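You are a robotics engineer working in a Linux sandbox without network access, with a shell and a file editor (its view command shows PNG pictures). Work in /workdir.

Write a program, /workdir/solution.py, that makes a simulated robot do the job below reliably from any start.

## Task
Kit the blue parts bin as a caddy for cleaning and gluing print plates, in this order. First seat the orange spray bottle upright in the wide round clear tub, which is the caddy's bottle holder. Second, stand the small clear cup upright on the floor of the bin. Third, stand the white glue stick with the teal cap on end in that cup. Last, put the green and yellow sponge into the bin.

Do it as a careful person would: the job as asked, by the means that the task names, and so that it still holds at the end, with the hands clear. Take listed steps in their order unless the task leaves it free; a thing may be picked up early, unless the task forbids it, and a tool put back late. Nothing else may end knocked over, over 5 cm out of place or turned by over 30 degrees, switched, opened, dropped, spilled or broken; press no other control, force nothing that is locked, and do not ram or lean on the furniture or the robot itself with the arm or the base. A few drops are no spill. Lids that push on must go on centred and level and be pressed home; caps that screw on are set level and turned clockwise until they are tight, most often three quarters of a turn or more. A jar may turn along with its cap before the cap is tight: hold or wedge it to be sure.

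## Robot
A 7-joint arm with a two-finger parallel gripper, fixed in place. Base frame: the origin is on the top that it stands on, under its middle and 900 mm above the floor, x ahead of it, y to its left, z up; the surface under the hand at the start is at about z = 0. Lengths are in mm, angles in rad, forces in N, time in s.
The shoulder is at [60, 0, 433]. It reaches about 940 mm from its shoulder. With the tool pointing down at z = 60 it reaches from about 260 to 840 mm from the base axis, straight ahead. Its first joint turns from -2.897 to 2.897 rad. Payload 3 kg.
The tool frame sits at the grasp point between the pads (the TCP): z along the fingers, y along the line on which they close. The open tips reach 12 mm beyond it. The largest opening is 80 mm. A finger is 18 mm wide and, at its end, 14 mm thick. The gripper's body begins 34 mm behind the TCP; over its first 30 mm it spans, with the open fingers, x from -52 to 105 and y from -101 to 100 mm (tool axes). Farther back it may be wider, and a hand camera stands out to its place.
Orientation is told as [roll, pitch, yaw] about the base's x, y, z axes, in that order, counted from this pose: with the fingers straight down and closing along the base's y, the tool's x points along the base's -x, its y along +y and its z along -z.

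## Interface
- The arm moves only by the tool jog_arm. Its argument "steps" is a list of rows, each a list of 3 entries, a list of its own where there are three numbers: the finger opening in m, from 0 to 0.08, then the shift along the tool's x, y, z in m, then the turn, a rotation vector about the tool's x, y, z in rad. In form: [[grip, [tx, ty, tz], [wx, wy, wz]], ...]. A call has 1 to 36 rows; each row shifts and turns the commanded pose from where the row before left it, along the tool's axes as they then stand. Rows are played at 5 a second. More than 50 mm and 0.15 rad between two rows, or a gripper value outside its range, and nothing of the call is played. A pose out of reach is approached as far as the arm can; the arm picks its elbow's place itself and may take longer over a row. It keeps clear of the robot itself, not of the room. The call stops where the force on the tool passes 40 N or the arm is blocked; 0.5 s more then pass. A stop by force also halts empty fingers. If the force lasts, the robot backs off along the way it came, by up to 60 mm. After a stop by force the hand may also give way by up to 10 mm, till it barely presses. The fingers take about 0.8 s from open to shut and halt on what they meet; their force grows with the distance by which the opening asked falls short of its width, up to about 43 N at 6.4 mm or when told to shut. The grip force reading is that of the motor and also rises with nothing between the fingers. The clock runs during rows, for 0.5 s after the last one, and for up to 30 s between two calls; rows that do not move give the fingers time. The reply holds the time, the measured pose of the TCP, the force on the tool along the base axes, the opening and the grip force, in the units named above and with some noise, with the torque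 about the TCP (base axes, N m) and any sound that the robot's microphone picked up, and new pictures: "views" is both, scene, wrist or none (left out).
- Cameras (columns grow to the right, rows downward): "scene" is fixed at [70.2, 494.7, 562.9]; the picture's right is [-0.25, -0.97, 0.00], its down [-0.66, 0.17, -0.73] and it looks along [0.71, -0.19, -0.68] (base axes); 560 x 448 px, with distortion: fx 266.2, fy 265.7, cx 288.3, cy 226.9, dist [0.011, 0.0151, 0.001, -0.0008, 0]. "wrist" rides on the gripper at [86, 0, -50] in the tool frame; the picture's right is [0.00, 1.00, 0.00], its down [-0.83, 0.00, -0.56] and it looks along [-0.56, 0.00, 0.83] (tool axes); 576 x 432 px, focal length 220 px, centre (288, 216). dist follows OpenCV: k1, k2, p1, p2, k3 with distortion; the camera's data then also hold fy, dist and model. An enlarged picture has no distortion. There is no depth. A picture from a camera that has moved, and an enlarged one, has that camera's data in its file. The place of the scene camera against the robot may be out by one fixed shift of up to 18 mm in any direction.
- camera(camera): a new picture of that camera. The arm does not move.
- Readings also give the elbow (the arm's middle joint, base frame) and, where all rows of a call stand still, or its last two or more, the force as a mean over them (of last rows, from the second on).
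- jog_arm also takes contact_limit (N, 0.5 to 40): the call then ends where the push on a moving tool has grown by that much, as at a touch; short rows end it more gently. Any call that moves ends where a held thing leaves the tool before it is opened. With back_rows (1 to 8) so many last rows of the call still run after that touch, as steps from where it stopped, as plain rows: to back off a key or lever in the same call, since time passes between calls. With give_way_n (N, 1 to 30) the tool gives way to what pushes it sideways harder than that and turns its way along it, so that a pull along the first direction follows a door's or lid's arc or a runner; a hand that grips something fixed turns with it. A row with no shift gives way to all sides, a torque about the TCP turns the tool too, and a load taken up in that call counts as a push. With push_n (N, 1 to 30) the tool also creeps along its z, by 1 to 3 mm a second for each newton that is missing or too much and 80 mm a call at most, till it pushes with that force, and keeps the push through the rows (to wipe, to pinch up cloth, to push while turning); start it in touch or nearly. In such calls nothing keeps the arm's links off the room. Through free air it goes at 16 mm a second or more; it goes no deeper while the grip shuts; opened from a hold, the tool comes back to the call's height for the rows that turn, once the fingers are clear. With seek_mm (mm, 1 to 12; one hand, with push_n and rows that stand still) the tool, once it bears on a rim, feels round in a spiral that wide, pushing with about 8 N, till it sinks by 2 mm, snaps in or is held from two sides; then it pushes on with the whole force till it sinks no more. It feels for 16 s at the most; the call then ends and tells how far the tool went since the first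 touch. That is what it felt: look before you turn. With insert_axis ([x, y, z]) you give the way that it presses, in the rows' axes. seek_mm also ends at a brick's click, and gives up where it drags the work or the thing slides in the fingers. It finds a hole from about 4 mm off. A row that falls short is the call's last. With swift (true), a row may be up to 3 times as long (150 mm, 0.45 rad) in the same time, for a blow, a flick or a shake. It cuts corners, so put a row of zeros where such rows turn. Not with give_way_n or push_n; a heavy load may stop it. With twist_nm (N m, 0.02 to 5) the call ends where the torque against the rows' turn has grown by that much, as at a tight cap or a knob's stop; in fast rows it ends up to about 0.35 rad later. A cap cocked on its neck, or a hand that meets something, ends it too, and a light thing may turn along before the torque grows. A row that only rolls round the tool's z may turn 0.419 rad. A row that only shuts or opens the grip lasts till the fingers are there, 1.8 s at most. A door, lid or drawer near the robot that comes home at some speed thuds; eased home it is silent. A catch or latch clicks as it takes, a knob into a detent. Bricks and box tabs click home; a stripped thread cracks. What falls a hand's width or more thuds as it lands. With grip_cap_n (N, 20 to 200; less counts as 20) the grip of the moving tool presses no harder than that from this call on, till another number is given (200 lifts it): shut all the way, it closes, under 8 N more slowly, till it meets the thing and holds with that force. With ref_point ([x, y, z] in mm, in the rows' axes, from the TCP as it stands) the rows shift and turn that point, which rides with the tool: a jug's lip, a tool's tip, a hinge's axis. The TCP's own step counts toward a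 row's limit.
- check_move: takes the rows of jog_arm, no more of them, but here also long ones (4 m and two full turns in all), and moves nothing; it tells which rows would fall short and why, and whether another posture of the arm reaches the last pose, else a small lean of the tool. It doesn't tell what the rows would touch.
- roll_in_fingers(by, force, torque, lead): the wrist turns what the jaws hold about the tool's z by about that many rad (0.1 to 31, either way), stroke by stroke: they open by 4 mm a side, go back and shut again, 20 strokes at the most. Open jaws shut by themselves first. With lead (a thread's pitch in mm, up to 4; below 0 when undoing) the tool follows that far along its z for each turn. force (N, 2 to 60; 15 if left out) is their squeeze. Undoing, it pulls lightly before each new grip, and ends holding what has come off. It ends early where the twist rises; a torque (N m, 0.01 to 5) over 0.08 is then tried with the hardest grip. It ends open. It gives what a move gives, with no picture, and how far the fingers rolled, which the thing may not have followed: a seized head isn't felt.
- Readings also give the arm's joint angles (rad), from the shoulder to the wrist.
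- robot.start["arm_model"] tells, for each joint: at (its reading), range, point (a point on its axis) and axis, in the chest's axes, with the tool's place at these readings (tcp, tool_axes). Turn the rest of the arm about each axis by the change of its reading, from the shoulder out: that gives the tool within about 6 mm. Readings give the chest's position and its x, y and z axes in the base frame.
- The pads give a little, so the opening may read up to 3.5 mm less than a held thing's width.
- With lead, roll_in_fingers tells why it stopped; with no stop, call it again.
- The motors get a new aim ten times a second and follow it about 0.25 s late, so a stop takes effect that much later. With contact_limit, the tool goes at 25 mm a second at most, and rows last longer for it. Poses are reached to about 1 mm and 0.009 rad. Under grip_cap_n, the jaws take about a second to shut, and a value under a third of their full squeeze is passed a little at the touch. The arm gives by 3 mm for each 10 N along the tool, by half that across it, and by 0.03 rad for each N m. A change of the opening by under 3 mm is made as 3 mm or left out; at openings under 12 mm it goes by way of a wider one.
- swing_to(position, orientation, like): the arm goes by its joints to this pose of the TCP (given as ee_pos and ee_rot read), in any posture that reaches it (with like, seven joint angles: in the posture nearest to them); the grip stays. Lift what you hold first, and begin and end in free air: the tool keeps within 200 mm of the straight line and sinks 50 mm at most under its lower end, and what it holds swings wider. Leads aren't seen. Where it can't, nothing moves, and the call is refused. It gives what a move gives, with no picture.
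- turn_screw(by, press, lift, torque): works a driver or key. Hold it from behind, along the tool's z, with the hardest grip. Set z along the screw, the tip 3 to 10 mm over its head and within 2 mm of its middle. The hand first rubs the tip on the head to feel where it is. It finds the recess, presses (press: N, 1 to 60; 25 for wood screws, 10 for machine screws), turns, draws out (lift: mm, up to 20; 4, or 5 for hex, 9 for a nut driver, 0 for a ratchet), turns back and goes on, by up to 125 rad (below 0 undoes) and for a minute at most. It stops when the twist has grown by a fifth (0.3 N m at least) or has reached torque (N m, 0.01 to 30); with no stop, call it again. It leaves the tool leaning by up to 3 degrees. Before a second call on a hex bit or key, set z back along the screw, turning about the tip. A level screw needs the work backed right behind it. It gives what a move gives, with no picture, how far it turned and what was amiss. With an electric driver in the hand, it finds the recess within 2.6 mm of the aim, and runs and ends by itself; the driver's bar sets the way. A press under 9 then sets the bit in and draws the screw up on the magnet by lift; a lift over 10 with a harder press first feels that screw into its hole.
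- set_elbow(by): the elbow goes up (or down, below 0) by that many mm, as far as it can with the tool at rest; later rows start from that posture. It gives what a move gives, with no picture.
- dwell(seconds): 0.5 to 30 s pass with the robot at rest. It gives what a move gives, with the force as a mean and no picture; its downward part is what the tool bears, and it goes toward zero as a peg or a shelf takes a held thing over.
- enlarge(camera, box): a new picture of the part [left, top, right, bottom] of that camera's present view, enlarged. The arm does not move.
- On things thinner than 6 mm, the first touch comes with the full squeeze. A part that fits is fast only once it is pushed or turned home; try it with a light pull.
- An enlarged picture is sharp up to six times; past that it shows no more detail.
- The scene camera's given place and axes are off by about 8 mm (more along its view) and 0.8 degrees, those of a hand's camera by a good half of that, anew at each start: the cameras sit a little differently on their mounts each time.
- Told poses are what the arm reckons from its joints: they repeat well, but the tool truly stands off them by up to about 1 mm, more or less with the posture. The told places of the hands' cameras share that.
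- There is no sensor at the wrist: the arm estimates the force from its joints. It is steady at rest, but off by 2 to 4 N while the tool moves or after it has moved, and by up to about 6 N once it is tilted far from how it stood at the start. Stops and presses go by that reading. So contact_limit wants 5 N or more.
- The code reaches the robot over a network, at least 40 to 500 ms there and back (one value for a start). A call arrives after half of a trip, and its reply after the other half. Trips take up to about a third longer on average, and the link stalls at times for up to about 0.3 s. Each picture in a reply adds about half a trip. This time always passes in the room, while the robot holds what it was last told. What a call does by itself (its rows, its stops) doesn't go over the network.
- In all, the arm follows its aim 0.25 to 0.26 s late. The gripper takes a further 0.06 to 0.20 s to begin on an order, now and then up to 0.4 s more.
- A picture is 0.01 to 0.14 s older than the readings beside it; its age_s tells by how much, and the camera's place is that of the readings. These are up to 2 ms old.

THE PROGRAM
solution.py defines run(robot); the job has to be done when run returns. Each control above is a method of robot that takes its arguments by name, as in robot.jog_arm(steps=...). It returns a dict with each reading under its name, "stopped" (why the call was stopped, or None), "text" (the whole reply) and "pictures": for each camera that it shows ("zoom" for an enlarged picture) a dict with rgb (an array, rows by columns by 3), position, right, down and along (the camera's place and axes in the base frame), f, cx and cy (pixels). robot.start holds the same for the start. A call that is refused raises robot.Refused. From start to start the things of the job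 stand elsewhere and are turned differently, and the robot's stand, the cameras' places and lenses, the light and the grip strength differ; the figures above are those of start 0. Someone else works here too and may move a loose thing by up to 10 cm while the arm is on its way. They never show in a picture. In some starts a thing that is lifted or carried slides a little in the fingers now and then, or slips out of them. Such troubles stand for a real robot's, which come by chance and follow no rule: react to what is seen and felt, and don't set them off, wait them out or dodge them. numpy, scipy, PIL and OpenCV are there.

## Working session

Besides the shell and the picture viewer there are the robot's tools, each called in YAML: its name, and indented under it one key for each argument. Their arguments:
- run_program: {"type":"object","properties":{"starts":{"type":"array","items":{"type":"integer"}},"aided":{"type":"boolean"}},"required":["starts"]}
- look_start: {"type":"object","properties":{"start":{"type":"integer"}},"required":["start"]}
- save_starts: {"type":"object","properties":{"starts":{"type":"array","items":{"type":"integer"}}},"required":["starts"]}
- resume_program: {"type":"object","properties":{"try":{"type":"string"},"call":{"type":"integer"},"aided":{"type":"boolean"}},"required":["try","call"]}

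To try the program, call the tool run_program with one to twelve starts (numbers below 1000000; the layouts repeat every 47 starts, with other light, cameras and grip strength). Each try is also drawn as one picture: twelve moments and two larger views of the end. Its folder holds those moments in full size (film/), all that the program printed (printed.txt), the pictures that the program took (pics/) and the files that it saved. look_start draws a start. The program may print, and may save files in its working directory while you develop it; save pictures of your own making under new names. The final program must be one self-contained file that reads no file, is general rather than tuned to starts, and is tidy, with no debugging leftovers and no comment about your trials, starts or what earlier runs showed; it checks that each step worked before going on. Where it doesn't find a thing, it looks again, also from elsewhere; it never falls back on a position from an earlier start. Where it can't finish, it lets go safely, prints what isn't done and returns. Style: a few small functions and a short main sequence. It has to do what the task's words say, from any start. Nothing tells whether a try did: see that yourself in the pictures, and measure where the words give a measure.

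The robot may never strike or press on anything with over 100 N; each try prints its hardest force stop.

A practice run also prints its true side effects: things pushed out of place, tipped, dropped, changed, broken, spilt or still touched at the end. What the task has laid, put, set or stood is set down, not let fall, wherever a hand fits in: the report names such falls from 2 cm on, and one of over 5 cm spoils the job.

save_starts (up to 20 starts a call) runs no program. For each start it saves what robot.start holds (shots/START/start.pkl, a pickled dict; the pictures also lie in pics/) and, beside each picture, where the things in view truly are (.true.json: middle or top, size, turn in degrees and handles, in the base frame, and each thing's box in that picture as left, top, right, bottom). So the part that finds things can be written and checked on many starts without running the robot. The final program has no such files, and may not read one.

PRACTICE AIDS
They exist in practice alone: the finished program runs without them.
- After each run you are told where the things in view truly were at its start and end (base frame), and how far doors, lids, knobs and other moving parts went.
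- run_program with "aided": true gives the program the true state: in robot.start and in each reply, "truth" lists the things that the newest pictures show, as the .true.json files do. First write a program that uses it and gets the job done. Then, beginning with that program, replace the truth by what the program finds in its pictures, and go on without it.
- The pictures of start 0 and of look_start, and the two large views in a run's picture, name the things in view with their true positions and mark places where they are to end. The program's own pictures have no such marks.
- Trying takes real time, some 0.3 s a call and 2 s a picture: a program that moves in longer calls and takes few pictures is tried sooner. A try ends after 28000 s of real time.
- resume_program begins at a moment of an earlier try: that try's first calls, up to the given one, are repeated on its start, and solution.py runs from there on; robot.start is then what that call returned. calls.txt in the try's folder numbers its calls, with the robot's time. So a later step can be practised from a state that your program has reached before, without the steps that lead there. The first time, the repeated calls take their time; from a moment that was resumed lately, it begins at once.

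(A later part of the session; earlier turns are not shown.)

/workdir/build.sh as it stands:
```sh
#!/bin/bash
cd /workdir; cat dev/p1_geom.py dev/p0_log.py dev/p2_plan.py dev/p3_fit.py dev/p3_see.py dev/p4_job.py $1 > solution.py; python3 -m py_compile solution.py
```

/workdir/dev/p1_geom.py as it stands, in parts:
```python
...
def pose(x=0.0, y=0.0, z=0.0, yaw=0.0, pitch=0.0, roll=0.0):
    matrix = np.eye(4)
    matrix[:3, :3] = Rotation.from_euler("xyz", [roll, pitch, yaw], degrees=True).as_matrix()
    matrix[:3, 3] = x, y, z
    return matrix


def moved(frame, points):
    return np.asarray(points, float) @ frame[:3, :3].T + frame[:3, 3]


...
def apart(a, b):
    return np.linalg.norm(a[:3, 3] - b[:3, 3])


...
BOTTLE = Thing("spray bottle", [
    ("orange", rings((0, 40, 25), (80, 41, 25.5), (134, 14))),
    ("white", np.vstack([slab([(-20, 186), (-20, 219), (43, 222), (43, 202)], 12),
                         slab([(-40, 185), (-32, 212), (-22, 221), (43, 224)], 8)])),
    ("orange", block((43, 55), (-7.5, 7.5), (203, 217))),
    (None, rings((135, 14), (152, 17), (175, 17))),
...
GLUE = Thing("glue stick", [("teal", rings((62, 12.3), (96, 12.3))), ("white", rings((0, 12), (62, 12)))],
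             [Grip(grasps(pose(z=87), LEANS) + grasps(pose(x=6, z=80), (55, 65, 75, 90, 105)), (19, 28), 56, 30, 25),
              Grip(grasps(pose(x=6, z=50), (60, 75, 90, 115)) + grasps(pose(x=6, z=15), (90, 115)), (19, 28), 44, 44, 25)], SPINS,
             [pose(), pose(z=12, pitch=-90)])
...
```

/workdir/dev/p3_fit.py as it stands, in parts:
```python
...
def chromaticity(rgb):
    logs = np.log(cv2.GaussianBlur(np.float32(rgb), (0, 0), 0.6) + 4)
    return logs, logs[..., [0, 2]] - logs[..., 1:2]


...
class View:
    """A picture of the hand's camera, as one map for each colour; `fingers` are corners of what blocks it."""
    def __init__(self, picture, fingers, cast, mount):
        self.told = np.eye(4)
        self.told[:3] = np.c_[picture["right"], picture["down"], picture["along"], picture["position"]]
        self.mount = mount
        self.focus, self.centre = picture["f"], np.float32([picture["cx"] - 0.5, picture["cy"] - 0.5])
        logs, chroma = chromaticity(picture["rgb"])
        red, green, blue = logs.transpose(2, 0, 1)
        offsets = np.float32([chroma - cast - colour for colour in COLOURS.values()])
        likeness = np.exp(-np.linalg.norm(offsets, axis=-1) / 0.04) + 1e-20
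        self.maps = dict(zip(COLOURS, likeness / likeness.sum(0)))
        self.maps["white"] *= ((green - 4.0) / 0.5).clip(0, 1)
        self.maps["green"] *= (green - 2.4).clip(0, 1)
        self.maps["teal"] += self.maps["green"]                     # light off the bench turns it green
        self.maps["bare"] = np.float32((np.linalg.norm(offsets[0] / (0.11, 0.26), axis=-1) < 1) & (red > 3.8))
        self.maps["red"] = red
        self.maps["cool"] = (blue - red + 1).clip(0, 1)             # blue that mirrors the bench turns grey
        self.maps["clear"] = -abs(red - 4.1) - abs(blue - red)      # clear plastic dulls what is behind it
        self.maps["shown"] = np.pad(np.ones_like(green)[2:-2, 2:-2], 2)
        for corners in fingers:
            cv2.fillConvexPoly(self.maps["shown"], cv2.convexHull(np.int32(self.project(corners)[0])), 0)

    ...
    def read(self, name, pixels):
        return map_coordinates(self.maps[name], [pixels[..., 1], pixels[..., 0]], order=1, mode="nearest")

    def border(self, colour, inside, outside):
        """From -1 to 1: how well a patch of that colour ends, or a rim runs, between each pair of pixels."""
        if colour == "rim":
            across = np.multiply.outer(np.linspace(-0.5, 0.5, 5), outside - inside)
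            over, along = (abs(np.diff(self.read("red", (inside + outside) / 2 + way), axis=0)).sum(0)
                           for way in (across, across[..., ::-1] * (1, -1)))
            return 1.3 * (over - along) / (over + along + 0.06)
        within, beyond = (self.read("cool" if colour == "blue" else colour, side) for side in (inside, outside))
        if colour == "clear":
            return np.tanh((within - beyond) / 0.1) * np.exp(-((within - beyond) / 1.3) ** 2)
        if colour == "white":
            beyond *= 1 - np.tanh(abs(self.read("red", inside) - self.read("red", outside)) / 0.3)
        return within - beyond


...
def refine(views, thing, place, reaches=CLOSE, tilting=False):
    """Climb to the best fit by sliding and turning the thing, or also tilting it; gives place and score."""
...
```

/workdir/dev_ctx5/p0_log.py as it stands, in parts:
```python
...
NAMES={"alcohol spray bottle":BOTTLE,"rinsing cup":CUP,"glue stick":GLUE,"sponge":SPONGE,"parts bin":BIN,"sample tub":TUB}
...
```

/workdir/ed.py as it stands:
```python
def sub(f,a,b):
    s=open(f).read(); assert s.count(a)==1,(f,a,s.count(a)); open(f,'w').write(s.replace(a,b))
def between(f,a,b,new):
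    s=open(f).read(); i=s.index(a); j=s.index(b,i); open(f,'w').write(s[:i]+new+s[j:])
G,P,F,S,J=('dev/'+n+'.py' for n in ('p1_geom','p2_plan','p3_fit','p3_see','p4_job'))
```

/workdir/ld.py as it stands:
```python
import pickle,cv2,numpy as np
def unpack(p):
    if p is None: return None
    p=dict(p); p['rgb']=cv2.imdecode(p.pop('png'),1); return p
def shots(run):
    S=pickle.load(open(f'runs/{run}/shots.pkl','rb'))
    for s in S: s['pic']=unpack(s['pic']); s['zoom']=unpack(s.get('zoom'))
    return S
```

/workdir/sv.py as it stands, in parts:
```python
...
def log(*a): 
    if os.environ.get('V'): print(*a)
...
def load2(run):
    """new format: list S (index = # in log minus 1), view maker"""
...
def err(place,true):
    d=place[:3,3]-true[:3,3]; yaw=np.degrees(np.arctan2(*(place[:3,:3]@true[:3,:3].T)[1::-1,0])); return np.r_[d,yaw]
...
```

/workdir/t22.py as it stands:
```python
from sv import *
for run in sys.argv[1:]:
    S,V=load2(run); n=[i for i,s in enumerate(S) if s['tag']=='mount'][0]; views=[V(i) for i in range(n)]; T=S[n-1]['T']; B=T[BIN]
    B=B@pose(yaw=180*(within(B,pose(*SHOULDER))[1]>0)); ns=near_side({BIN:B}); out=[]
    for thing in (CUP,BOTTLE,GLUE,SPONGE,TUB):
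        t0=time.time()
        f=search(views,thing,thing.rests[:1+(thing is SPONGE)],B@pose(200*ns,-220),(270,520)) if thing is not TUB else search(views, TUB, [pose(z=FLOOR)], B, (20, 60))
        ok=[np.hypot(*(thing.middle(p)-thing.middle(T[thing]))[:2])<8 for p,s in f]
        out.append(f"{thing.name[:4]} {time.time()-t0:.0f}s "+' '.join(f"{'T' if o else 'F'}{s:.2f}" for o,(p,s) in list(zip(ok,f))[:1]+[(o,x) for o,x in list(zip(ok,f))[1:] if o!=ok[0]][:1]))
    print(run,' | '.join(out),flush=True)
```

View /workdir/m.png

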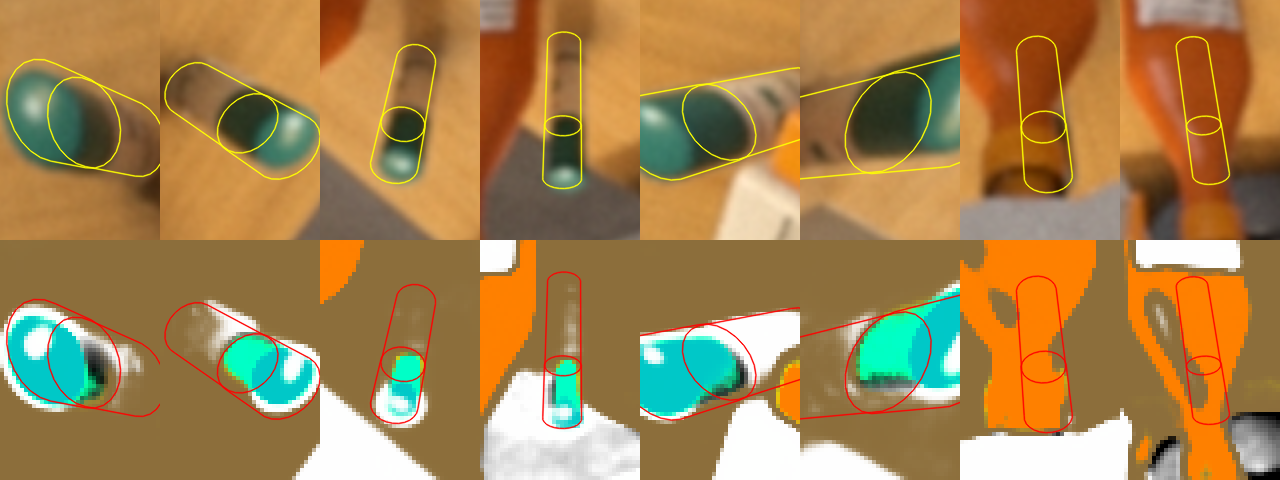

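```bash
cd /workdir && cat > t30.py <<'E'
# variants of the colour maps on all glue views
from sv import *
import re
old_init=View.__init__; old_border=View.border
def variant(mode):
    def init(self,picture,fingers,cast,mount):
        old_init(self,picture,fingers,cast,mount)
        logs,chroma=chromaticity(picture['rgb']); chroma=np.float32(chroma-cast)
        self.maps['warm']=chroma[...,0]-chroma[...,1]
        if 'd' in mode: self.maps['teal']=cv2.dilate(self.maps['teal'],np.ones((5,5)))*((0.3-chroma[...,0])/0.45).clip(0,1)
        if 'e' in mode: self.maps['teal']=cv2.dilate(self.maps['teal'],np.ones((3,3)))
        self.maps['pale']=self.maps['white']+self.maps['wood']*((chroma[...,1]+0.66)/0.2).clip(0,1)
        if 'w' in mode: self.maps['white']=self.maps['pale']
    def border(self,colour,inside,outside):
        if colour=='white' and 'p' in mode:
            d=abs(self.read('red',inside)-self.read('red',outside))+abs(self.read('warm',inside)-self.read('warm',outside))
            return self.read('pale',inside)*np.tanh(d/0.3)
        if colour=='white' and 'm' in mode:
            d=abs(self.read('red',inside)-self.read('red',outside))
            a,b=self.read('pale',inside),self.read('pale',outside)
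            return np.maximum(old_border(self,colour,inside,outside),a-b*(1-np.tanh(d/0.3)))
        return old_border(self,colour,inside,outside)
    View.__init__=init; View.border=border
runs=[r for r in sorted(os.listdir('runs')) if r[:3] in ('016','018','021','022') and r.split('start')[1] in ('10','27','13','26','41','15','19','46','39','32','31')]
res={}
for run in runs:
    S,V=load2(run); sets=[('survey',list(range(12)),None)]
    for l in open(f'runs/{run}/log.txt'):
        m=re.match(r'see #(\d+) (study|confirm) glue stick ([0-9.-]+) (\[.*?\]) rpy(\[.*?\]) (?:err (\[.*?\]))?',l)
        if m and m[6] and np.abs(eval(m[6])).max()<6:
            n=int(m[1]); sets.append((m[2],list(range(n-3,n)) if m[2]=='study' else [n-1],eval(m[4])[2]))
    for mode in sys.argv[1:]:
        variant(mode)
        for kind,ids,z in sets:
            T=(S[ids[-1]]['T'][GLUE] if z is not None else [s for s in S if 'T' in s and GLUE in s['T']][0]['T'][GLUE]).copy()
            if z is not None: T[2,3]=z
            p,s=refine([V(i) for i in ids],GLUE,pose(3,-3)@T)
            res.setdefault((kind,mode),[]).append((s,apart(p,T),run))
for (kind,mode),v in sorted(res.items()):
    s=np.array([x[0] for x in v]); e=np.array([x[1] for x in v])
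    print(kind,mode,len(v),'score',np.sort(s)[:3].round(2),'mean',s.mean().round(2),'err mean',e.mean().round(2),'max',e.max().round(1),[round(float(x[0]),2) for x in v if x[2].endswith('41')])
E
time python t30.py - d e dw dp dm
```

```text
confirm - 20 score [0.64 0.66 0.66] mean 0.72 err mean 1.15 max 2.4 []
confirm d 20 score [0.67 0.69 0.71] mean 0.75 err mean 1.13 max 2.4 []
confirm dm 20 score [0.7  0.72 0.72] mean 0.78 err mean 1.1 max 2.4 []
confirm dp 20 score [0.7  0.7  0.71] mean 0.78 err mean 1.11 max 2.4 []
confirm dw 20 score [0.66 0.66 0.67] mean 0.76 err mean 1.16 max 2.6 []
confirm e 20 score [0.66 0.69 0.69] mean 0.74 err mean 1.15 max 2.6 []
study - 16 score [0.48 0.51 0.51] mean 0.58 err mean 0.79 max 1.6 []
study d 16 score [0.3  0.3  0.32] mean 0.47 err mean 1.64 max 2.8 []
study dm 16 score [0.3  0.3  0.32] mean 0.47 err mean 1.64 max 2.8 []
study dp 16 score [0.31 0.32 0.32] mean 0.5 err mean 1.63 max 3.0 []
study dw 16 score [0.3  0.3  0.32] mean 0.46 err mean 1.62 max 2.8 []
study e 16 score [0.37 0.39 0.41] mean 0.53 err mean 1.18 max 2.1 []
survey - 7 score [0.14 0.46 0.48] mean 0.44 err mean 1.86 max 3.0 [0.14]
survey d 7 score [0.24 0.49 0.55] mean 0.52 err mean 1.38 max 2.7 [0.24]
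survey dm 7 score [0.36 0.52 0.56] mean 0.56 err mean 1.45 max 2.8 [0.36]
survey dp 7 score [0.36 0.54 0.61] mean 0.58 err mean 1.18 max 1.9 [0.36]
survey dw 7 score [0.34 0.45 0.47] mean 0.5 err mean 1.38 max 2.0 [0.34]
survey e 7 score [0.26 0.52 0.59] mean 0.56 err mean 1.28 max 2.3 [0.26]
real	1m43.050s
user	1m33.251s
sys	0m9.752s
```

```bash
cd /workdir && (python t30.py - p m > o1.txt &) ; python t22.py 021_start41 021_start20 021_start23 021_start25 021_start26 021_start29 018_start11 018_start13 018_start15 018_start16 018_start18 018_start19 017_start1 017_start2 017_start4 017_start8 017_start9 016_start10 016_start21 016_start27 016_start42; cat o1.txt
```

```text
021_start41 cup 5s T0.59 F0.24 | spra 3s T0.46 F0.34 | glue 1s T0.15 | spon 3s T0.51 F0.09 | tub 2s T0.44
021_start20 cup 5s T0.44 F0.23 | spra 3s T0.53 F0.40 | glue 2s T0.53 | spon 3s T0.53 F0.08 | tub 2s T0.46 F0.13
021_start23 cup 4s T0.56 F0.20 | spra 3s T0.45 F0.34 | glue 1s T0.54 | spon 3s T0.57 F0.08 | tub 2s T0.50 F0.10
021_start25 cup 5s T0.53 F0.17 | spra 3s T0.51 F0.38 | glue 1s T0.62 | spon 3s T0.52 F0.08 | tub 2s T0.46 F0.07
021_start26 cup 5s T0.57 F0.24 | spra 3s T0.53 F0.37 | glue 1s T0.51 | spon 3s T0.55 F0.08 | tub 2s T0.46 F0.09
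021_start29 cup 4s T0.48 F0.22 | spra 3s T0.51 F0.36 | glue 2s T0.58 | spon 3s T0.51 F0.26 | tub 2s T0.48 F0.08
018_start11 cup 4s T0.65 F0.22 | spra 3s T0.46 F0.37 | glue 1s T0.66 | spon 3s T0.58 F0.09 | tub 2s T0.44
018_start13 cup 4s T0.50 F0.24 | spra 3s T0.48 F0.36 | glue 2s T0.49 | spon 3s T0.51 F0.08 | tub 2s T0.49 F0.10
018_start15 cup 4s T0.61 F0.23 | spra 3s T0.45 F0.33 | glue 1s T0.46 | spon 3s T0.49 F0.23 | tub 2s T0.43 F0.09
018_start16 cup 5s T0.61 F0.21 | spra 3s T0.39 F0.30 | glue 2s T0.61 | spon 3s T0.56 F0.07 | tub 2s T0.45 F0.08
018_start18 cup 4s T0.50 F0.22 | spra 2s T0.51 F0.41 | glue 1s T0.59 | spon 3s T0.53 F0.07 | tub 2s T0.43 F0.09
018_start19 cup 4s T0.65 F0.20 | spra 3s T0.43 F0.31 | glue 1s T0.51 | spon 3s T0.54 F0.07 | tub 2s T0.48 F0.10
017_start1 cup 4s T0.53 F0.23 | spra 3s T0.43 F0.31 | glue 1s T0.61 | spon 3s T0.54 F0.07 | tub 2s T0.44 F0.13
017_start2 cup 4s T0.61 F0.19 | spra 2s T0.47 F0.36 | glue 1s T0.60 | spon 3s T0.52 F0.25 | tub 2s T0.44 F0.06
017_start4 cup 5s T0.59 F0.23 | spra 2s T0.46 F0.35 | glue 2s T0.63 | spon 3s T0.56 F0.23 | tub 2s T0.44 F0.05
017_start8 cup 5s T0.64 F0.23 | spra 3s T0.50 F0.38 | glue 1s T0.49 | spon 3s T0.52 F0.08 | tub 2s T0.45 F0.07
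017_start9 cup 4s T0.48 F0.22 | spra 2s T0.54 F0.43 | glue 1s T0.57 | spon 2s T0.55 F0.08 | tub 1s T0.46 F0.07
016_start10 cup 3s T0.59 F0.23 | spra 2s T0.49 F0.38 | glue 1s T0.49 | spon 2s T0.53 F0.07 | tub 2s T0.47 F0.12
016_start21 cup 4s T0.50 F0.22 | spra 3s T0.48 F0.38 | glue 1s T0.62 | spon 2s T0.54 F0.10 | tub 2s T0.41
016_start27 cup 5s T0.63 F0.20 | spra 3s T0.50 F0.39 | glue 1s T0.51 | spon 3s T0.51 F0.07 | tub 2s T0.46 F0.07
016_start42 cup 4s T0.37 F0.23 | spra 3s T0.45 F0.33 | glue 1s T0.64 | spon 3s T0.53 F0.06 | tub 2s T0.48 F0.09
confirm - 20 score [0.64 0.66 0.66] mean 0.72 err mean 1.15 max 2.4 []
confirm m 20 score [0.65 0.67 0.68] mean 0.75 err mean 1.11 max 2.4 []
confirm p 20 score [0.65 0.65 0.68] mean 0.74 err mean 1.12 max 2.4 []
study - 16 score [0.48 0.51 0.51] mean 0.58 err mean 0.79 max 1.6 []
study m 16 score [0.48 0.51 0.51] mean 0.58 err mean 0.77 max 1.6 []
study p 16 score [0.5  0.52 0.53] mean 0.6 err mean 0.8 max 1.5 []
survey - 7 score [0.14 0.46 0.48] mean 0.44 err mean 1.86 max 3.0 [0.14]
survey m 7 score [0.25 0.48 0.49] mean 0.48 err mean 1.85 max 3.2 [0.25]
survey p 7 score [0.25 0.52 0.53] mean 0.5 err mean 1.64 max 3.0 [0.25]
```

```bash
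cd /workdir && cat > t31.py <<'E'
# score/err statistics for a thing over logged looks, with the present code
from sv import *
import re
TH={t.name:t for t in NAMES.values()}
res={}
pre=sys.argv[1].split(',')
for run in [r for r in sorted(os.listdir('runs')) if r[:3] in pre]:
    S,V=load2(run)
    for name in sys.argv[2:]:
        th=TH[name]; sets=[('survey',list(range(12)),None)]
        for l in open(f'runs/{run}/log.txt'):
            m=re.match(r'see #(\d+) (study|confirm) '+name+r' ([0-9.-]+) (\[.*?\]) rpy(\[.*?\]) (?:err (\[.*?\]))?',l)
            if m and m[6] and np.abs(eval(m[6])).max()<6:
                n=int(m[1]); sets.append((m[2],list(range(n-3,n)) if m[2]=='study' else [n-1],eval(m[4])[2]))
        for kind,ids,z in sets:
            T=(S[ids[-1]]['T'][th] if z is not None else [s for s in S if 'T' in s and th in s['T']][0]['T'][th]).copy()
            if z is not None: T[2,3]=z
            p,s=refine([V(i) for i in ids],th,pose(3,-3)@T)
            head=(0,0,200 if th is BOTTLE else 80)
            res.setdefault((name,kind),[]).append((s,np.linalg.norm(moved(p,head)-moved(T,head)),abs(err(p,T)[3]),run))
for key,v in sorted(res.items()):
    s=np.array([x[0] for x in v]); e=np.array([x[1] for x in v]); y=np.array([x[2] for x in v])
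    print(key,len(v),'score',np.sort(s)[:3].round(2),'mean',s.mean().round(2),'err mean',e.mean().round(2),'max',e.max().round(1),'yaw',y.mean().round(2),y.max().round(1),v[s.argmin()][3])
E
python t31.py 016,018,021 "spray bottle" "glue stick"
python - <<'E'
from ed import *
sub(F,'''        self.maps["white"] *= ((green - 4.0) / 0.5).clip(0, 1)
        self.maps["green"] *= (green - 2.4).clip(0, 1)
        self.maps["teal"] += self.maps["green"]                     # light off the bench turns it green
''','''        self.maps["green"] *= (green - 2.4).clip(0, 1)
        self.maps["teal"] += self.maps["green"]                     # light off the bench turns teal to green
        self.maps["white"] += self.maps["wood"] * (offsets[0, ..., 1] / 0.2 - 0.15).clip(0, 1)      # and white to tan
        self.maps["white"] *= ((green - 4.0) / 0.5).clip(0, 1)
''')
sub(F,'''            beyond *= 1 - np.tanh(abs(self.read("red", inside) - self.read("red", outside)) / 0.3)
''','''            contrast = sum(abs(self.read(name, inside) - self.read(name, outside)) for name in ("red", "cool"))
            return within * np.tanh(contrast / 0.3)
''')
E
python t31.py 016,018,021 "spray bottle" "glue stick"
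```

```text
('glue stick', 'confirm') 38 score [0.61 0.63 0.64] mean 0.72 err mean 1.2 max 2.4 yaw 17.28 57.2 021_start29
('glue stick', 'study') 34 score [0.46 0.48 0.48] mean 0.56 err mean 0.94 max 2.2 yaw 19.95 56.7 021_start20
('glue stick', 'survey') 16 score [0.14 0.46 0.48] mean 0.53 err mean 1.71 max 3.0 yaw 15.64 40.4 021_start41
('spray bottle', 'confirm') 30 score [0.39 0.49 0.49] mean 0.61 err mean 1.97 max 5.2 yaw 0.53 1.5 018_start11
('spray bottle', 'study') 60 score [0.34 0.35 0.35] mean 0.43 err mean 1.69 max 3.2 yaw 0.77 2.3 018_start16
('spray bottle', 'survey') 16 score [0.39 0.43 0.45] mean 0.48 err mean 1.75 max 3.3 yaw 0.67 2.1 018_start16
('glue stick', 'confirm') 38 score [0.63 0.65 0.65] mean 0.73 err mean 1.22 max 2.7 yaw 16.66 39.9 021_start20
('glue stick', 'study') 34 score [0.46 0.48 0.49] mean 0.58 err mean 0.94 max 2.1 yaw 16.15 42.6 021_start20
('glue stick', 'survey') 16 score [0.24 0.52 0.52] mean 0.57 err mean 1.53 max 2.8 yaw 17.78 38.2 021_start41
('spray bottle', 'confirm') 30 score [0.43 0.51 0.52] mean 0.64 err mean 1.85 max 5.0 yaw 0.58 1.7 018_start11
('spray bottle', 'study') 60 score [0.37 0.37 0.37] mean 0.45 err mean 1.62 max 3.5 yaw 0.78 2.0 018_start16
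('spray bottle', 'survey') 16 score [0.42 0.47 0.48] mean 0.51 err mean 1.81 max 3.3 yaw 0.61 1.4 018_start16
```

```bash
cd /workdir && ./build.sh
```

```text
(no output)
```

run_program:
  starts: [41,46,39,32,31,44]
  aided: true

```text
start 41: the program ran to its end; ended at 625 s after 254 calls; force stops 0; side effects: none; picture: runs/022_start41/film.png
truly, at the start (base frame, mm): alcohol spray bottle middle [407.0, 17.0, 112.0], turned -112.0 degrees; sample tub middle [650.0, -300.0, 45.0], turned 180.0 degrees; rinsing cup middle [891.0, -89.0, 43.0], turned -74.0 degrees; sample bin top [700.0, -300.0, 4.0], turned -90.0 degrees; glue stick middle [310.0, 12.0, 49.0], turned 118.0 degrees; sponge middle [540.0, -200.0, 16.0]; parts bin middle [700.0, -300.0, 63.0], turned -90.0 degrees; small spray bottle trigger middle [419.0, 45.0, 180.0], turned to -0.0 degrees (shut 0.0, open 20.0)
truly, at the end (base frame, mm): alcohol spray bottle middle [647.0, -289.0, 120.0], turned -115.0 degrees; sample tub middle [650.0, -300.0, 45.0], turned -180.0 degrees; rinsing cup middle [771.0, -273.0, 47.0], turned 5.0 degrees; sample bin top [700.0, -300.0, 4.0], turned -90.0 degrees; glue stick middle [771.0, -274.0, 57.0], turned -10.0 degrees; sponge middle [743.0, -328.0, 52.0]; parts bin middle [700.0, -300.0, 63.0], turned -90.0 degrees; small spray bottle trigger middle [659.0, -261.0, 188.0], turned to -0.0 degrees (shut 0.0, open 20.0); penguin figurine middle [739.0, -169.0, 27.0], turned -160.0 degrees; gnome figurine middle [795.0, -172.0, 37.0], turned 165.0 degrees; fox figurine middle [679.0, -168.0, 25.0], turned 170.0 degrees; chick figurine middle [630.0, -172.0, 20.0], turned -150.0 degrees; owl figurine middle [849.0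, -168.0, 30.0], turned -170.0 degrees; printed box lid middle [500.0, -330.0, 11.0], turned 180.0 degrees; print offcut middle [546.0, -426.0, 9.0], turned 180.0 degrees; scrap tin middle [540.0, -445.0, 30.0], turned 180.0 degrees
truly, parts that move: small spray bottle trigger turns from 0 (shut) to 20 (open) degrees: -0 at the start, -0 to -0 on the way, -0 at the end; kitchen scale tare button slides from 0 (shut) to 2 (open) mm: -0 at the start, -0 to -0 on the way, -0 at the end; green gear turns from 0 (shut) to 360 (open) degrees: -0 at the start, -0 to -0 on the way, -0 at the end; green gear turns from 0 (shut) to 360 (open) degrees: -0 at the start, -0 to -0 on the way, -0 at the end; green gear turns from 0 (shut) to 360 (open) degrees: -0 at the start, -0 to -0 on the way, -0 at the end; green sun gear turns from 0 (shut) to 360 (open) degrees: 0 at the start, 0 to 0 on the way, 0 at the end

start 46: the program ran to its end; ended at 494 s after 222 calls; force stops 0; side effects: none; picture: runs/022_start46/film.png
truly, at the start (base frame, mm): alcohol spray bottle middle [455.0, 539.0, 112.0], turned -105.0 degrees; sample tub middle [672.0, 248.0, 45.0], turned -135.0 degrees; rinsing cup middle [641.0, 540.0, 43.0], turned 47.0 degrees; sample bin top [707.0, 283.0, 4.0], turned -45.0 degrees; glue stick middle [382.0, 371.0, 49.0], turned 127.0 degrees; sponge middle [484.0, 267.0, 16.0]; parts bin middle [707.0, 283.0, 63.0], turned -45.0 degrees; small spray bottle trigger middle [463.0, 568.0, 180.0], turned to -0.0 degrees (shut 0.0, open 20.0)
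truly, at the end (base frame, mm): alcohol spray bottle middle [665.0, 254.0, 120.0], turned -75.0 degrees; sample tub middle [672.0, 248.0, 45.0], turned -135.0 degrees; rinsing cup middle [739.0, 351.0, 47.0], turned 129.0 degrees; sample bin top [707.0, 283.0, 4.0], turned -45.0 degrees; glue stick middle [740.0, 349.0, 57.0], turned 106.0 degrees; sponge middle [761.0, 291.0, 52.0]; parts bin middle [707.0, 283.0, 63.0], turned -45.0 degrees; small spray bottle trigger middle [657.0, 283.0, 188.0], turned to -0.0 degrees (shut 0.0, open 20.0); penguin figurine middle [642.0, 403.0, 27.0], turned -115.0 degrees; fox figurine middle [599.0, 362.0, 25.0], turned -145.0 degrees; gnome figurine middle [683.0, 441.0, 37.0], turned -150.0 degrees; chick figurine middle [567.0, 324.0, 20.0], turned -105.0 degrees; owl figurine middle [719.0, 482.0, 30.0], turned -125.0 degrees; printed box lid middle [587.0, 120.0, 11.0], turned -135.0 degrees; scrap tin middle [696.0, 67.0, 30.0], turned -135.0 degrees; print offcut middle [706.0, 50.0, 9.0], turned -123.0 degrees
truly, parts that move: small spray bottle trigger turns from 0 (shut) to 20 (open) degrees: -0 at the start, -0 to -0 on the way, -0 at the end; kitchen scale tare button slides from 0 (shut) to 2 (open) mm: -0 at the start, -0 to -0 on the way, -0 at the end

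start 39: the program ran to its end; ended at 696 s after 327 calls; force stops 0; side effects: none; picture: runs/022_start39/film.png
truly, at the start (base frame, mm): alcohol spray bottle middle [381.0, 468.0, 112.0], turned -70.0 degrees; sample tub middle [636.0, 212.0, 45.0], turned -135.0 degrees; rinsing cup middle [528.0, 569.0, 43.0], turned 121.0 degrees; sample bin top [672.0, 247.0, 4.0], turned -45.0 degrees; glue stick middle [227.0, 317.0, 49.0], turned -95.0 degrees; sponge middle [349.0, 275.0, 16.0]; parts bin middle [672.0, 247.0, 63.0], turned -45.0 degrees; small spray bottle trigger middle [371.0, 497.0, 180.0], turned to -0.0 degrees (shut 0.0, open 20.0)
truly, at the end (base frame, mm): alcohol spray bottle middle [625.0, 221.0, 120.0], turned -67.0 degrees; sample tub middle [636.0, 212.0, 45.0], turned -135.0 degrees; rinsing cup middle [699.0, 316.0, 47.0], turned 106.0 degrees; sample bin top [672.0, 247.0, 4.0], turned -45.0 degrees; glue stick middle [698.0, 313.0, 57.0], turned 113.0 degrees; sponge middle [723.0, 255.0, 52.0]; parts bin middle [672.0, 247.0, 63.0], turned -45.0 degrees; small spray bottle trigger middle [613.0, 249.0, 188.0], turned to -0.0 degrees (shut 0.0, open 20.0); penguin figurine middle [607.0, 368.0, 27.0], turned -115.0 degrees; fox figurine middle [564.0, 327.0, 25.0], turned -145.0 degrees; gnome figurine middle [648.0, 405.0, 37.0], turned -150.0 degrees; chick figurine middle [532.0, 289.0, 20.0], turned -105.0 degrees; owl figurine middle [684.0, 446.0, 30.0], turned -125.0 degrees; printed box lid middle [552.0, 85.0, 11.0], turned -135.0 degrees; print offcut middle [652.0, 49.0, 9.0], turned -135.0 degrees; scrap tin middle [661.0, 32.0, 30.0], turned -135.0 degrees
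truly, parts that move: small spray bottle trigger turns from 0 (shut) to 20 (open) degrees: -0 at the start, -0 to -0 on the way, -0 at the end; kitchen scale tare button slides from 0 (shut) to 2 (open) mm: -0 at the start, -0 to -0 on the way, -0 at the end

start 32: the program ran to its end; ended at 494 s after 228 calls; force stops 0; side effects: none; picture: runs/022_start32/film.png
truly, at the start (base frame, mm): alcohol spray bottle middle [302.0, 274.0, 112.0], turned 165.0 degrees; sample tub middle [601.0, 177.0, 45.0], turned -135.0 degrees; rinsing cup middle [467.0, 554.0, 43.0], turned 27.0 degrees; sample bin top [636.0, 212.0, 4.0], turned -45.0 degrees; glue stick middle [404.0, 236.0, 49.0], turned -77.0 degrees; sponge middle [453.0, 170.0, 16.0]; parts bin middle [636.0, 212.0, 63.0], turned -45.0 degrees; small spray bottle trigger middle [332.0, 266.0, 180.0], turned to -0.0 degrees (shut 0.0, open 20.0); chick figurine middle [496.0, 253.0, 20.0], turned -105.0 degrees; sanding block middle [389.0, 78.0, 15.0], turned -47.0 degrees; fox figurine middle [528.0, 291.0, 25.0], turned -145.0 degrees; printed box lid middle [516.0, 50.0, 11.0], turned -135.0 degrees; penguin figurine middle [571.0, 332.0, 27.0], turned -115.0 degrees; plastic scraper middle [344.0, 26.0, 6.0], turned -135.0 degrees; gnome figurine middle [613.0, 370.0, 37.0], turned -150.0 degrees; squirrel figurine middle [435.0, -58.0, 28.0], turned 175.0 degrees
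truly, at the end (base frame, mm): alcohol spray bottle middle [600.0, 166.0, 120.0], turned 120.0 degrees; sample tub middle [601.0, 177.0, 45.0], turned -135.0 degrees; rinsing cup middle [664.0, 281.0, 47.0], turned -3.0 degrees; sample bin top [636.0, 212.0, 4.0], turned -45.0 degrees; glue stick middle [665.0, 282.0, 57.0], turned -37.0 degrees; sponge middle [684.0, 223.0, 52.0]; parts bin middle [636.0, 212.0, 63.0], turned -45.0 degrees; small spray bottle trigger middle [615.0, 140.0, 188.0], turned to -0.0 degrees (shut 0.0, open 20.0); penguin figurine middle [571.0, 332.0, 27.0], turned -115.0 degrees; gnome figurine middle [613.0, 370.0, 37.0], turned -150.0 degrees; fox figurine middle [528.0, 291.0, 25.0], turned -145.0 degrees; chick figurine middle [496.0, 253.0, 20.0], turned -105.0 degrees; owl figurine middle [649.0, 411.0, 30.0], turned -125.0 degrees; printed box lid middle [516.0, 50.0, 11.0], turned -135.0 degrees; print offcut middle [617.0, 14.0, 9.0], turned -135.0 degrees; scrap tin middle [626.0, -3.0, 30.0], turned -135.0 degrees
truly, parts that move: small spray bottle trigger turns from 0 (shut) to 20 (open) degrees: -0 at the start, -0 to -0 on the way, -0 at the end

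start 31: the program ran to its end; ended at 561 s after 266 calls; force stops 0; side effects: none; picture: runs/022_start31/film.png
truly, at the start (base frame, mm): alcohol spray bottle middle [290.0, 399.0, 112.0], turned -122.0 degrees; sample tub middle [636.0, 212.0, 45.0], turned -135.0 degrees; rinsing cup middle [382.0, 324.0, 43.0], turned 90.0 degrees; sample bin top [672.0, 248.0, 4.0], turned -45.0 degrees; glue stick middle [236.0, 315.0, 49.0], turned 49.0 degrees; sponge middle [488.0, 205.0, 16.0]; parts bin middle [672.0, 248.0, 63.0], turned -45.0 degrees
truly, at the end (base frame, mm): alcohol spray bottle middle [636.0, 203.0, 120.0], turned 120.0 degrees; sample tub middle [636.0, 212.0, 45.0], turned -135.0 degrees; rinsing cup middle [700.0, 317.0, 47.0], turned 85.0 degrees; sample bin top [672.0, 248.0, 4.0], turned -45.0 degrees; glue stick middle [700.0, 317.0, 57.0], turned -33.0 degrees; sponge middle [723.0, 257.0, 52.0]; parts bin middle [672.0, 248.0, 63.0], turned -45.0 degrees; small spray bottle trigger middle [651.0, 177.0, 188.0], turned to -0.0 degrees (shut 0.0, open 20.0); penguin figurine middle [606.0, 368.0, 27.0], turned -115.0 degrees; gnome figurine middle [648.0, 405.0, 37.0], turned -150.0 degrees; fox figurine middle [563.0, 327.0, 25.0], turned -145.0 degrees; chick figurine middle [532.0, 289.0, 20.0], turned -105.0 degrees; owl figurine middle [684.0, 446.0, 30.0], turned -125.0 degrees; printed box lid middle [552.0, 85.0, 11.0], turned -135.0 degrees; print offcut middle [652.0, 50.0, 9.0], turned -135.0 degrees; scrap tin middle [661.0, 32.0, 30.0], turned -135.0 degrees
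truly, parts that move: kitchen scale tare button slides from 0 (shut) to 2 (open) mm: -0 at the start, -0 to -0 on the way, -0 at the end; small spray bottle trigger turns from 0 (shut) to 20 (open) degrees: -0 at the start, -0 to -0 on the way, -0 at the end

start 44: the program ran to its end; ended at 500 s after 236 calls; force stops 0; side effects: none; picture: runs/022_start44/film.png
truly, at the start (base frame, mm): alcohol spray bottle middle [289.0, 370.0, 112.0], turned -77.0 degrees; sample tub middle [636.0, 212.0, 45.0], turned -135.0 degrees; rinsing cup middle [495.0, 587.0, 43.0], turned -175.0 degrees; glue stick middle [436.0, 289.0, 49.0], turned 125.0 degrees; sponge middle [488.0, 205.0, 16.0]; parts bin middle [672.0, 248.0, 63.0], turned -45.0 degrees; small spray bottle trigger middle [283.0, 400.0, 180.0], turned to -0.0 degrees (shut 0.0, open 20.0)
truly, at the end (base frame, mm): alcohol spray bottle middle [631.0, 223.0, 120.0], turned -75.0 degrees; sample tub middle [636.0, 212.0, 45.0], turned -135.0 degrees; rinsing cup middle [701.0, 318.0, 47.0], turned 155.0 degrees; sample bin top [672.0, 248.0, 4.0], turned -45.0 degrees; glue stick middle [701.0, 319.0, 57.0], turned 100.0 degrees; sponge middle [722.0, 259.0, 52.0]; parts bin middle [672.0, 248.0, 63.0], turned -45.0 degrees; small spray bottle trigger middle [623.0, 253.0, 188.0], turned to -0.0 degrees (shut 0.0, open 20.0); penguin figurine middle [606.0, 368.0, 27.0], turned -115.0 degrees; gnome figurine middle [648.0, 405.0, 37.0], turned -150.0 degrees; fox figurine middle [563.0, 327.0, 25.0], turned -145.0 degrees; chick figurine middle [532.0, 289.0, 20.0], turned -105.0 degrees; owl figurine middle [684.0, 446.0, 30.0], turned -125.0 degrees; printed box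 lid middle [552.0, 85.0, 11.0], turned -135.0 degrees; scrap tin middle [661.0, 32.0, 30.0], turned -135.0 degrees; print offcut middle [670.0, 14.0, 9.0], turned -123.0 degrees
truly, parts that move: small spray bottle trigger turns from 0 (shut) to 20 (open) degrees: -0 at the start, -0 to -0 on the way, -0 at the end; kitchen scale tare button slides from 0 (shut) to 2 (open) mm: -0 at the start, -0 to -0 on the way, -0 at the end
```

```bash
cd /workdir && ./sh.sh 022_start41 022_start46 022_start39 022_start32 022_start31 022_start44; grep -h "^see" runs/022_start41/log.txt | cut -c1-130; grep -h "^see" runs/022_start*/log.txt | awk '{k=$3" "$4; s=($4=="spray"||$4=="glue")?$6:$5; if($3=="near"||$3=="tilted")next; if(!(k in m)||s<m[k])m[k]=s} END{for(k in m)print k,m[k]}' | sort
```

```text
=== 022_start41
[#13 surv glue 0.23 e[1.0, -0.4, 0.0]]  | spra t1.0 l1.0 d2.0 G24.0 short-3.0  | cup t1.1 l2.6 d5.6 G5.0 short17.0  | glue t1.1 l2.7 d3.9 G24.8 short6.0  | spon t4.6 l2.6 dinf S11.1[4.6] G41.2 short-3.0  | spon t1.0 l2.6 d3.6 G17.9 short12.0
=== 022_start46
 | spra t1.0 l1.0 d2.0 G23.9 short-3.0  | cup t1.0 l2.6 d3.6 G4.6 short13.0  | glue t1.0 l2.6 d3.7 G24.3 short-2.0  | spon t4.2 l2.6 dinf S14.6[8.2] G41.8 short-3.0  | spon t1.0 l2.6 d3.6 G17.9 short12.0
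=== 022_start39
 | spra t1.0 l1.0 d2.0 G24.0 short-3.0  | cup t1.0 l2.6 d3.6 G5.0 short13.0  | glue t1.0 l2.7 d3.7 G24.7 short2.0  | spon t1.1 l2.6 dinf S7.6[1.4] STOP(1 {'grip_cap_n': 200} t=391.2 [373.6, 257.1, 23.1] in row 1: the held thing left the tool;) STOP(2 {} t=392.5 [373.7, 257.1, 23.2] in row 2: the held thing left the tool;) G42.0 STOP(4 {} t=393.8 [373.2, 257.3, 39.4] in row 3: the held thing left the tool;) SLID sponge  | spon t1.1 l2.6 dinf S7.6[1.4] STOP(1 {'grip_cap_n': 200} t=454.3 [372.5, 257.1, 23.3] in row 1: the held thing left the tool;) STOP(2 {} t=455.3 [372.6, 257.0, 23.8] in row 2: the held thing left the tool;) G42.0 STOP(4 {} t=456.5 [372.3, 256.8, 38.3] in row 3: the held thing left the tool;) SLID sponge  | spon t1.1 l2.6 dinf S7.6[1.4] STOP(1 {'grip_cap_n': 200} t=517.4 [371.8, 255.8, 24.2] in row 1: the held thing left the tool;) G39.6 short-3.0  | spon t1.0 l2.6 d3.6 STOP(1 {'grip_cap_n': 200} t=591.9 [323.6, 368.7, 86.8] in row 1: the held thing left the tool;) STOP(2 {} t=593.0 [323.6, 368.7, 86.8] in row 2: the held thing left the tool;) G16.8 STOP(4 {} t=594.5 [323.5, 368.8, 109.3] in row 4: the held thing left the tool;) SLID sponge STOP(6 {'contact_limit': 8} t=595.2 [323.3, 368.6, 102.9] in row 2: the held thing left the tool;)  | spon t1.0 l2.6 d3.6 STOP(1 {'grip_cap_n': 200} t=650.5 [323.1, 370.8, 86.2] in row 1: the held thing left the tool;) G16.6 short12.0
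=== 022_start32
 | spra t1.0 l1.0 d2.0 G24.2 short-3.0  | cup t1.0 l2.6 d3.6 G4.7 short13.0  | glue t1.0 l2.7 d3.7 G24.6 short0.0  | spon t7.3 l2.6 dinf S13.5[7.3] G41.7 short-3.0  | spon t1.0 l2.6 d3.6 G18.7 short12.0
=== 022_start31
 | spra t1.0 l1.0 d2.0 G24.0 short-3.0  | cup t1.0 l2.6 d3.6 G4.9 SLID cup  | cup t1.0 l2.6 d3.6 G4.9 short13.0  | glue t1.0 l2.7 d3.8 G24.8 short2.0  | spon t4.7 l2.6 dinf S11.3[4.7] G41.1 short-3.0  | spon t1.0 l2.6 d3.6 G17.9 short12.0
=== 022_start44
 | spra t1.0 l1.0 d2.0 G24.0 short-3.0  | cup t1.0 l2.6 d3.6 G4.8 short13.0  | glue t1.0 l2.8 d3.8 G24.6 short-2.0  | spon t4.6 l2.6 dinf S11.1[4.6] G41.4 short-3.0  | spon t1.0 l2.6 d3.6 G18.9 short12.0
see #13 survey spray bottle 0.49 [403.1, 8.4, -0.0] rpy[0.0, 0.0, 67.7] err [-1.0, -1.7, 0.0] yaw -0.3
see #13 survey cup 0.59 [891.2, -90.0, 0.0] rpy[0.0, 0.0, 12.3] err [0.2, -1.0, 0.0]
see #13 survey glue stick 0.23 [311.0, 11.6, 0.0] rpy[0.0, 0.0, -1.4] err [1.0, -0.4, 0.0]
see #16 study glue stick 0.52 [310.4, 11.0, 0.0] rpy[0.0, 0.0, 15.8] err [0.4, -1.0, 0.0]
see #16 survey sponge 0.51 [539.5, -202.4, 16.5] rpy[0.0, 0.0, -169.9] err [-0.5, -2.4, 0.5] yaw -179.6
see #19 study bin 0.59 [699.7, -301.5, 0.0] rpy[0.0, 0.0, -90.0] err [-0.3, -1.5, 0.0] yaw -0.0
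see #19 study tub 0.57 [649.9, -302.1, 4.0] rpy[0.0, 0.0, 9.2] err [-0.1, -2.1, 0.0]
see #21 confirm spray bottle 0.63 [403.7, 7.1, -0.0] rpy[0.0, 0.0, 69.5] err [-0.7, -2.9, 0.0] yaw 1.5
see #22 confirm spray bottle 0.66 [403.4, 7.6, -0.0] rpy[0.0, 0.0, 66.7] err [-0.7, -2.5, 0.0] yaw -1.3
see #23 sag spray bottle 0.65 [404.0, 7.1, -2.0] rpy[-0.2, 0.1, 66.4] err [-0.2, -2.7, -2.0] yaw 0.4 2.0
see #24 sag spray bottle 0.64 [404.0, 7.1, 24.0] rpy[-0.2, 0.1, 66.4] err [-0.2, -2.7, -2.0] yaw 0.4 2.0
see #27 study bin 0.55 [699.4, -301.5, 0.0] rpy[0.0, 0.0, -90.0] err [-0.6, -1.5, 0.0] yaw -0.0
see #27 study tub 0.51 [649.4, -302.5, 4.0] rpy[0.0, 0.0, 10.6] err [-0.6, -2.5, 0.0]
see #27 study spray bottle 0.51 [644.4, -299.4, 8.0] rpy[0.0, 0.0, 60.1] err [-0.9, -1.9, -0.0] yaw 0.1
see #28 confirm cup 0.71 [890.4, -89.4, 0.0] rpy[0.0, 0.0, 17.5] err [-0.6, -0.4, 0.0]
see #29 confirm cup 0.67 [890.4, -89.9, 0.0] rpy[0.0, 0.0, 9.5] err [-0.6, -0.9, 0.0]
see #30 sag cup 0.55 [890.2, -89.2, -0.4] rpy[0.5, -0.3, 9.4] err [1.0, 2.4, -0.4] tilt 1 0.5
see #31 sag cup 0.54 [890.2, -89.2, 18.1] rpy[0.5, -0.3, 9.4] err [3.0, 3.4, -2.9] tilt 4 8.0
see #34 study bin 0.56 [699.7, -301.5, 0.0] rpy[0.0, 0.0, -90.0] err [-0.3, -1.5, 0.0] yaw -0.0
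see #34 study spray bottle 0.51 [644.4, -299.5, 8.0] rpy[0.0, 0.0, 60.3] err [-0.9, -2.0, -0.0] yaw 0.3
see #34 study tub 0.50 [649.1, -302.4, 4.0] rpy[0.0, 0.0, 12.4] err [-0.9, -2.4, 0.0]
see #34 study cup 0.53 [771.7, -274.4, 4.0] rpy[0.0, 0.0, 81.0] err [0.7, -2.4, 0.0]
see #35 confirm glue stick 0.68 [309.3, 11.0, 0.0] rpy[0.0, 0.0, 21.7] err [-0.7, -1.0, 0.0]
see #36 confirm glue stick 0.69 [308.9, 11.0, 0.0] rpy[0.0, 0.0, -2.3] err [-1.1, -1.0, 0.0]
see #37 sag glue stick 0.80 [308.4, 11.6, -2.0] rpy[0.3, -0.1, -2.3] err [-1.6, 0.4, -2.0] 2.0
see #38 sag glue stick 0.78 [308.4, 11.6, 24.0] rpy[0.3, -0.1, -2.3] err [-0.6, 0.4, -3.0] 2.0
see #41 study bin 0.56 [699.7, -301.5, 0.0] rpy[0.0, 0.0, -90.0] err [-0.3, -1.5, 0.0] yaw -0.0
see #41 study spray bottle 0.50 [643.1, -297.7, 8.0] rpy[0.0, 0.0, 66.5] err [-0.9, -1.9, -0.0] yaw 1.5
see #41 study cup 0.52 [771.4, -274.7, 4.0] rpy[0.0, 0.0, 82.5] err [0.4, -1.7, 0.0]
see #41 study tub 0.49 [649.2, -302.5, 4.0] rpy[0.0, 0.0, 20.2] err [-0.8, -2.5, 0.0]
see #41 study glue stick 0.48 [770.7, -274.6, 8.0] rpy[0.0, 0.0, -140.6] err [-0.3, -0.6, 0.0]
see #42 confirm sponge 0.76 [538.2, -201.2, 16.5] rpy[0.0, 0.0, -170.4] err [-1.8, -1.2, 0.5] yaw 180.0
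see #43 confirm sponge 0.85 [538.7, -201.4, 16.5] rpy[0.0, 0.0, -169.9] err [-1.3, -1.4, 0.5] yaw -179.6
see #44 sag sponge 0.43 [538.3, -201.9, 17.5] rpy[0.2, -0.1, -170.0] err [-2.7, -0.9, 1.5] yaw -175.7 -1.0
see #45 sag sponge 0.43 [538.3, -201.9, 40.5] rpy[0.2, -0.1, -170.0] err [-3.7, -0.9, -0.5] yaw -176.2 2.0
see #48 study sponge 0.56 [550.0, -95.2, 48.0] rpy[-120.4, -90.0, 0.0] err [-1.0, 0.8, -0.0] yaw -1.4
see #49 confirm sponge 0.65 [549.8, -95.8, 48.0] rpy[-119.3, -90.0, 0.0] err [-1.2, 0.2, -0.0] yaw -0.4
see #50 confirm sponge 0.58 [549.1, -95.7, 48.0] rpy[-119.3, -90.0, 0.0] err [-1.9, 0.3, -0.0] yaw -0.4
see #51 sag sponge 0.50 [549.1, -96.1, 45.5] rpy[45.0, -89.8, -164.5] err [-0.9, -0.1, -1.6] yaw 0.7 2.0
see #52 sag sponge 0.51 [549.1, -96.1, 74.5] rpy[45.0, -89.8, -164.5] err [-0.9, -0.1, 1.4] yaw -0.5 -1.0
see #55 study bin 0.57 [699.7, -301.7, 0.0] rpy[0.0, 0.0, -90.0] err [-0.3, -1.7, 0.0] yaw -0.0
see #55 study spray bottle 0.51 [642.9, -297.9, 8.0] rpy[0.0, 0.0, 66.4] err [-1.1, -2.0, -0.0] yaw 1.4
see #55 study cup 0.52 [771.7, -274.7, 4.0] rpy[0.0, 0.0, 76.7] err [0.7, -1.7, 0.0]
see #55 study glue stick 0.47 [770.4, -274.8, 8.0] rpy[0.0, 0.0, -152.3] err [-0.6, -0.8, 0.0]
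see #55 study tub 0.47 [649.1, -302.8, 4.0] rpy[0.0, 0.0, 12.5] err [-0.9, -2.8, 0.0]
see #55 study sponge 0.48 [743.8, -327.5, 52.0] rpy[-132.8, -90.0, 0.0] err [0.8, 0.5, 0.0] yaw -0.3
confirm cup 0.54
confirm glue 0.68
confirm sponge 0.47
confirm spray 0.60
sag cup 0.32
sag glue 0.77
sag sponge 0.15
sag spray 0.59
study bin 0.45
study cup 0.44
study glue 0.47
study sponge 0.44
study spray 0.43
study tub 0.43
survey cup 0.49
survey glue 0.23
survey sponge 0.51
survey spray 0.38
```

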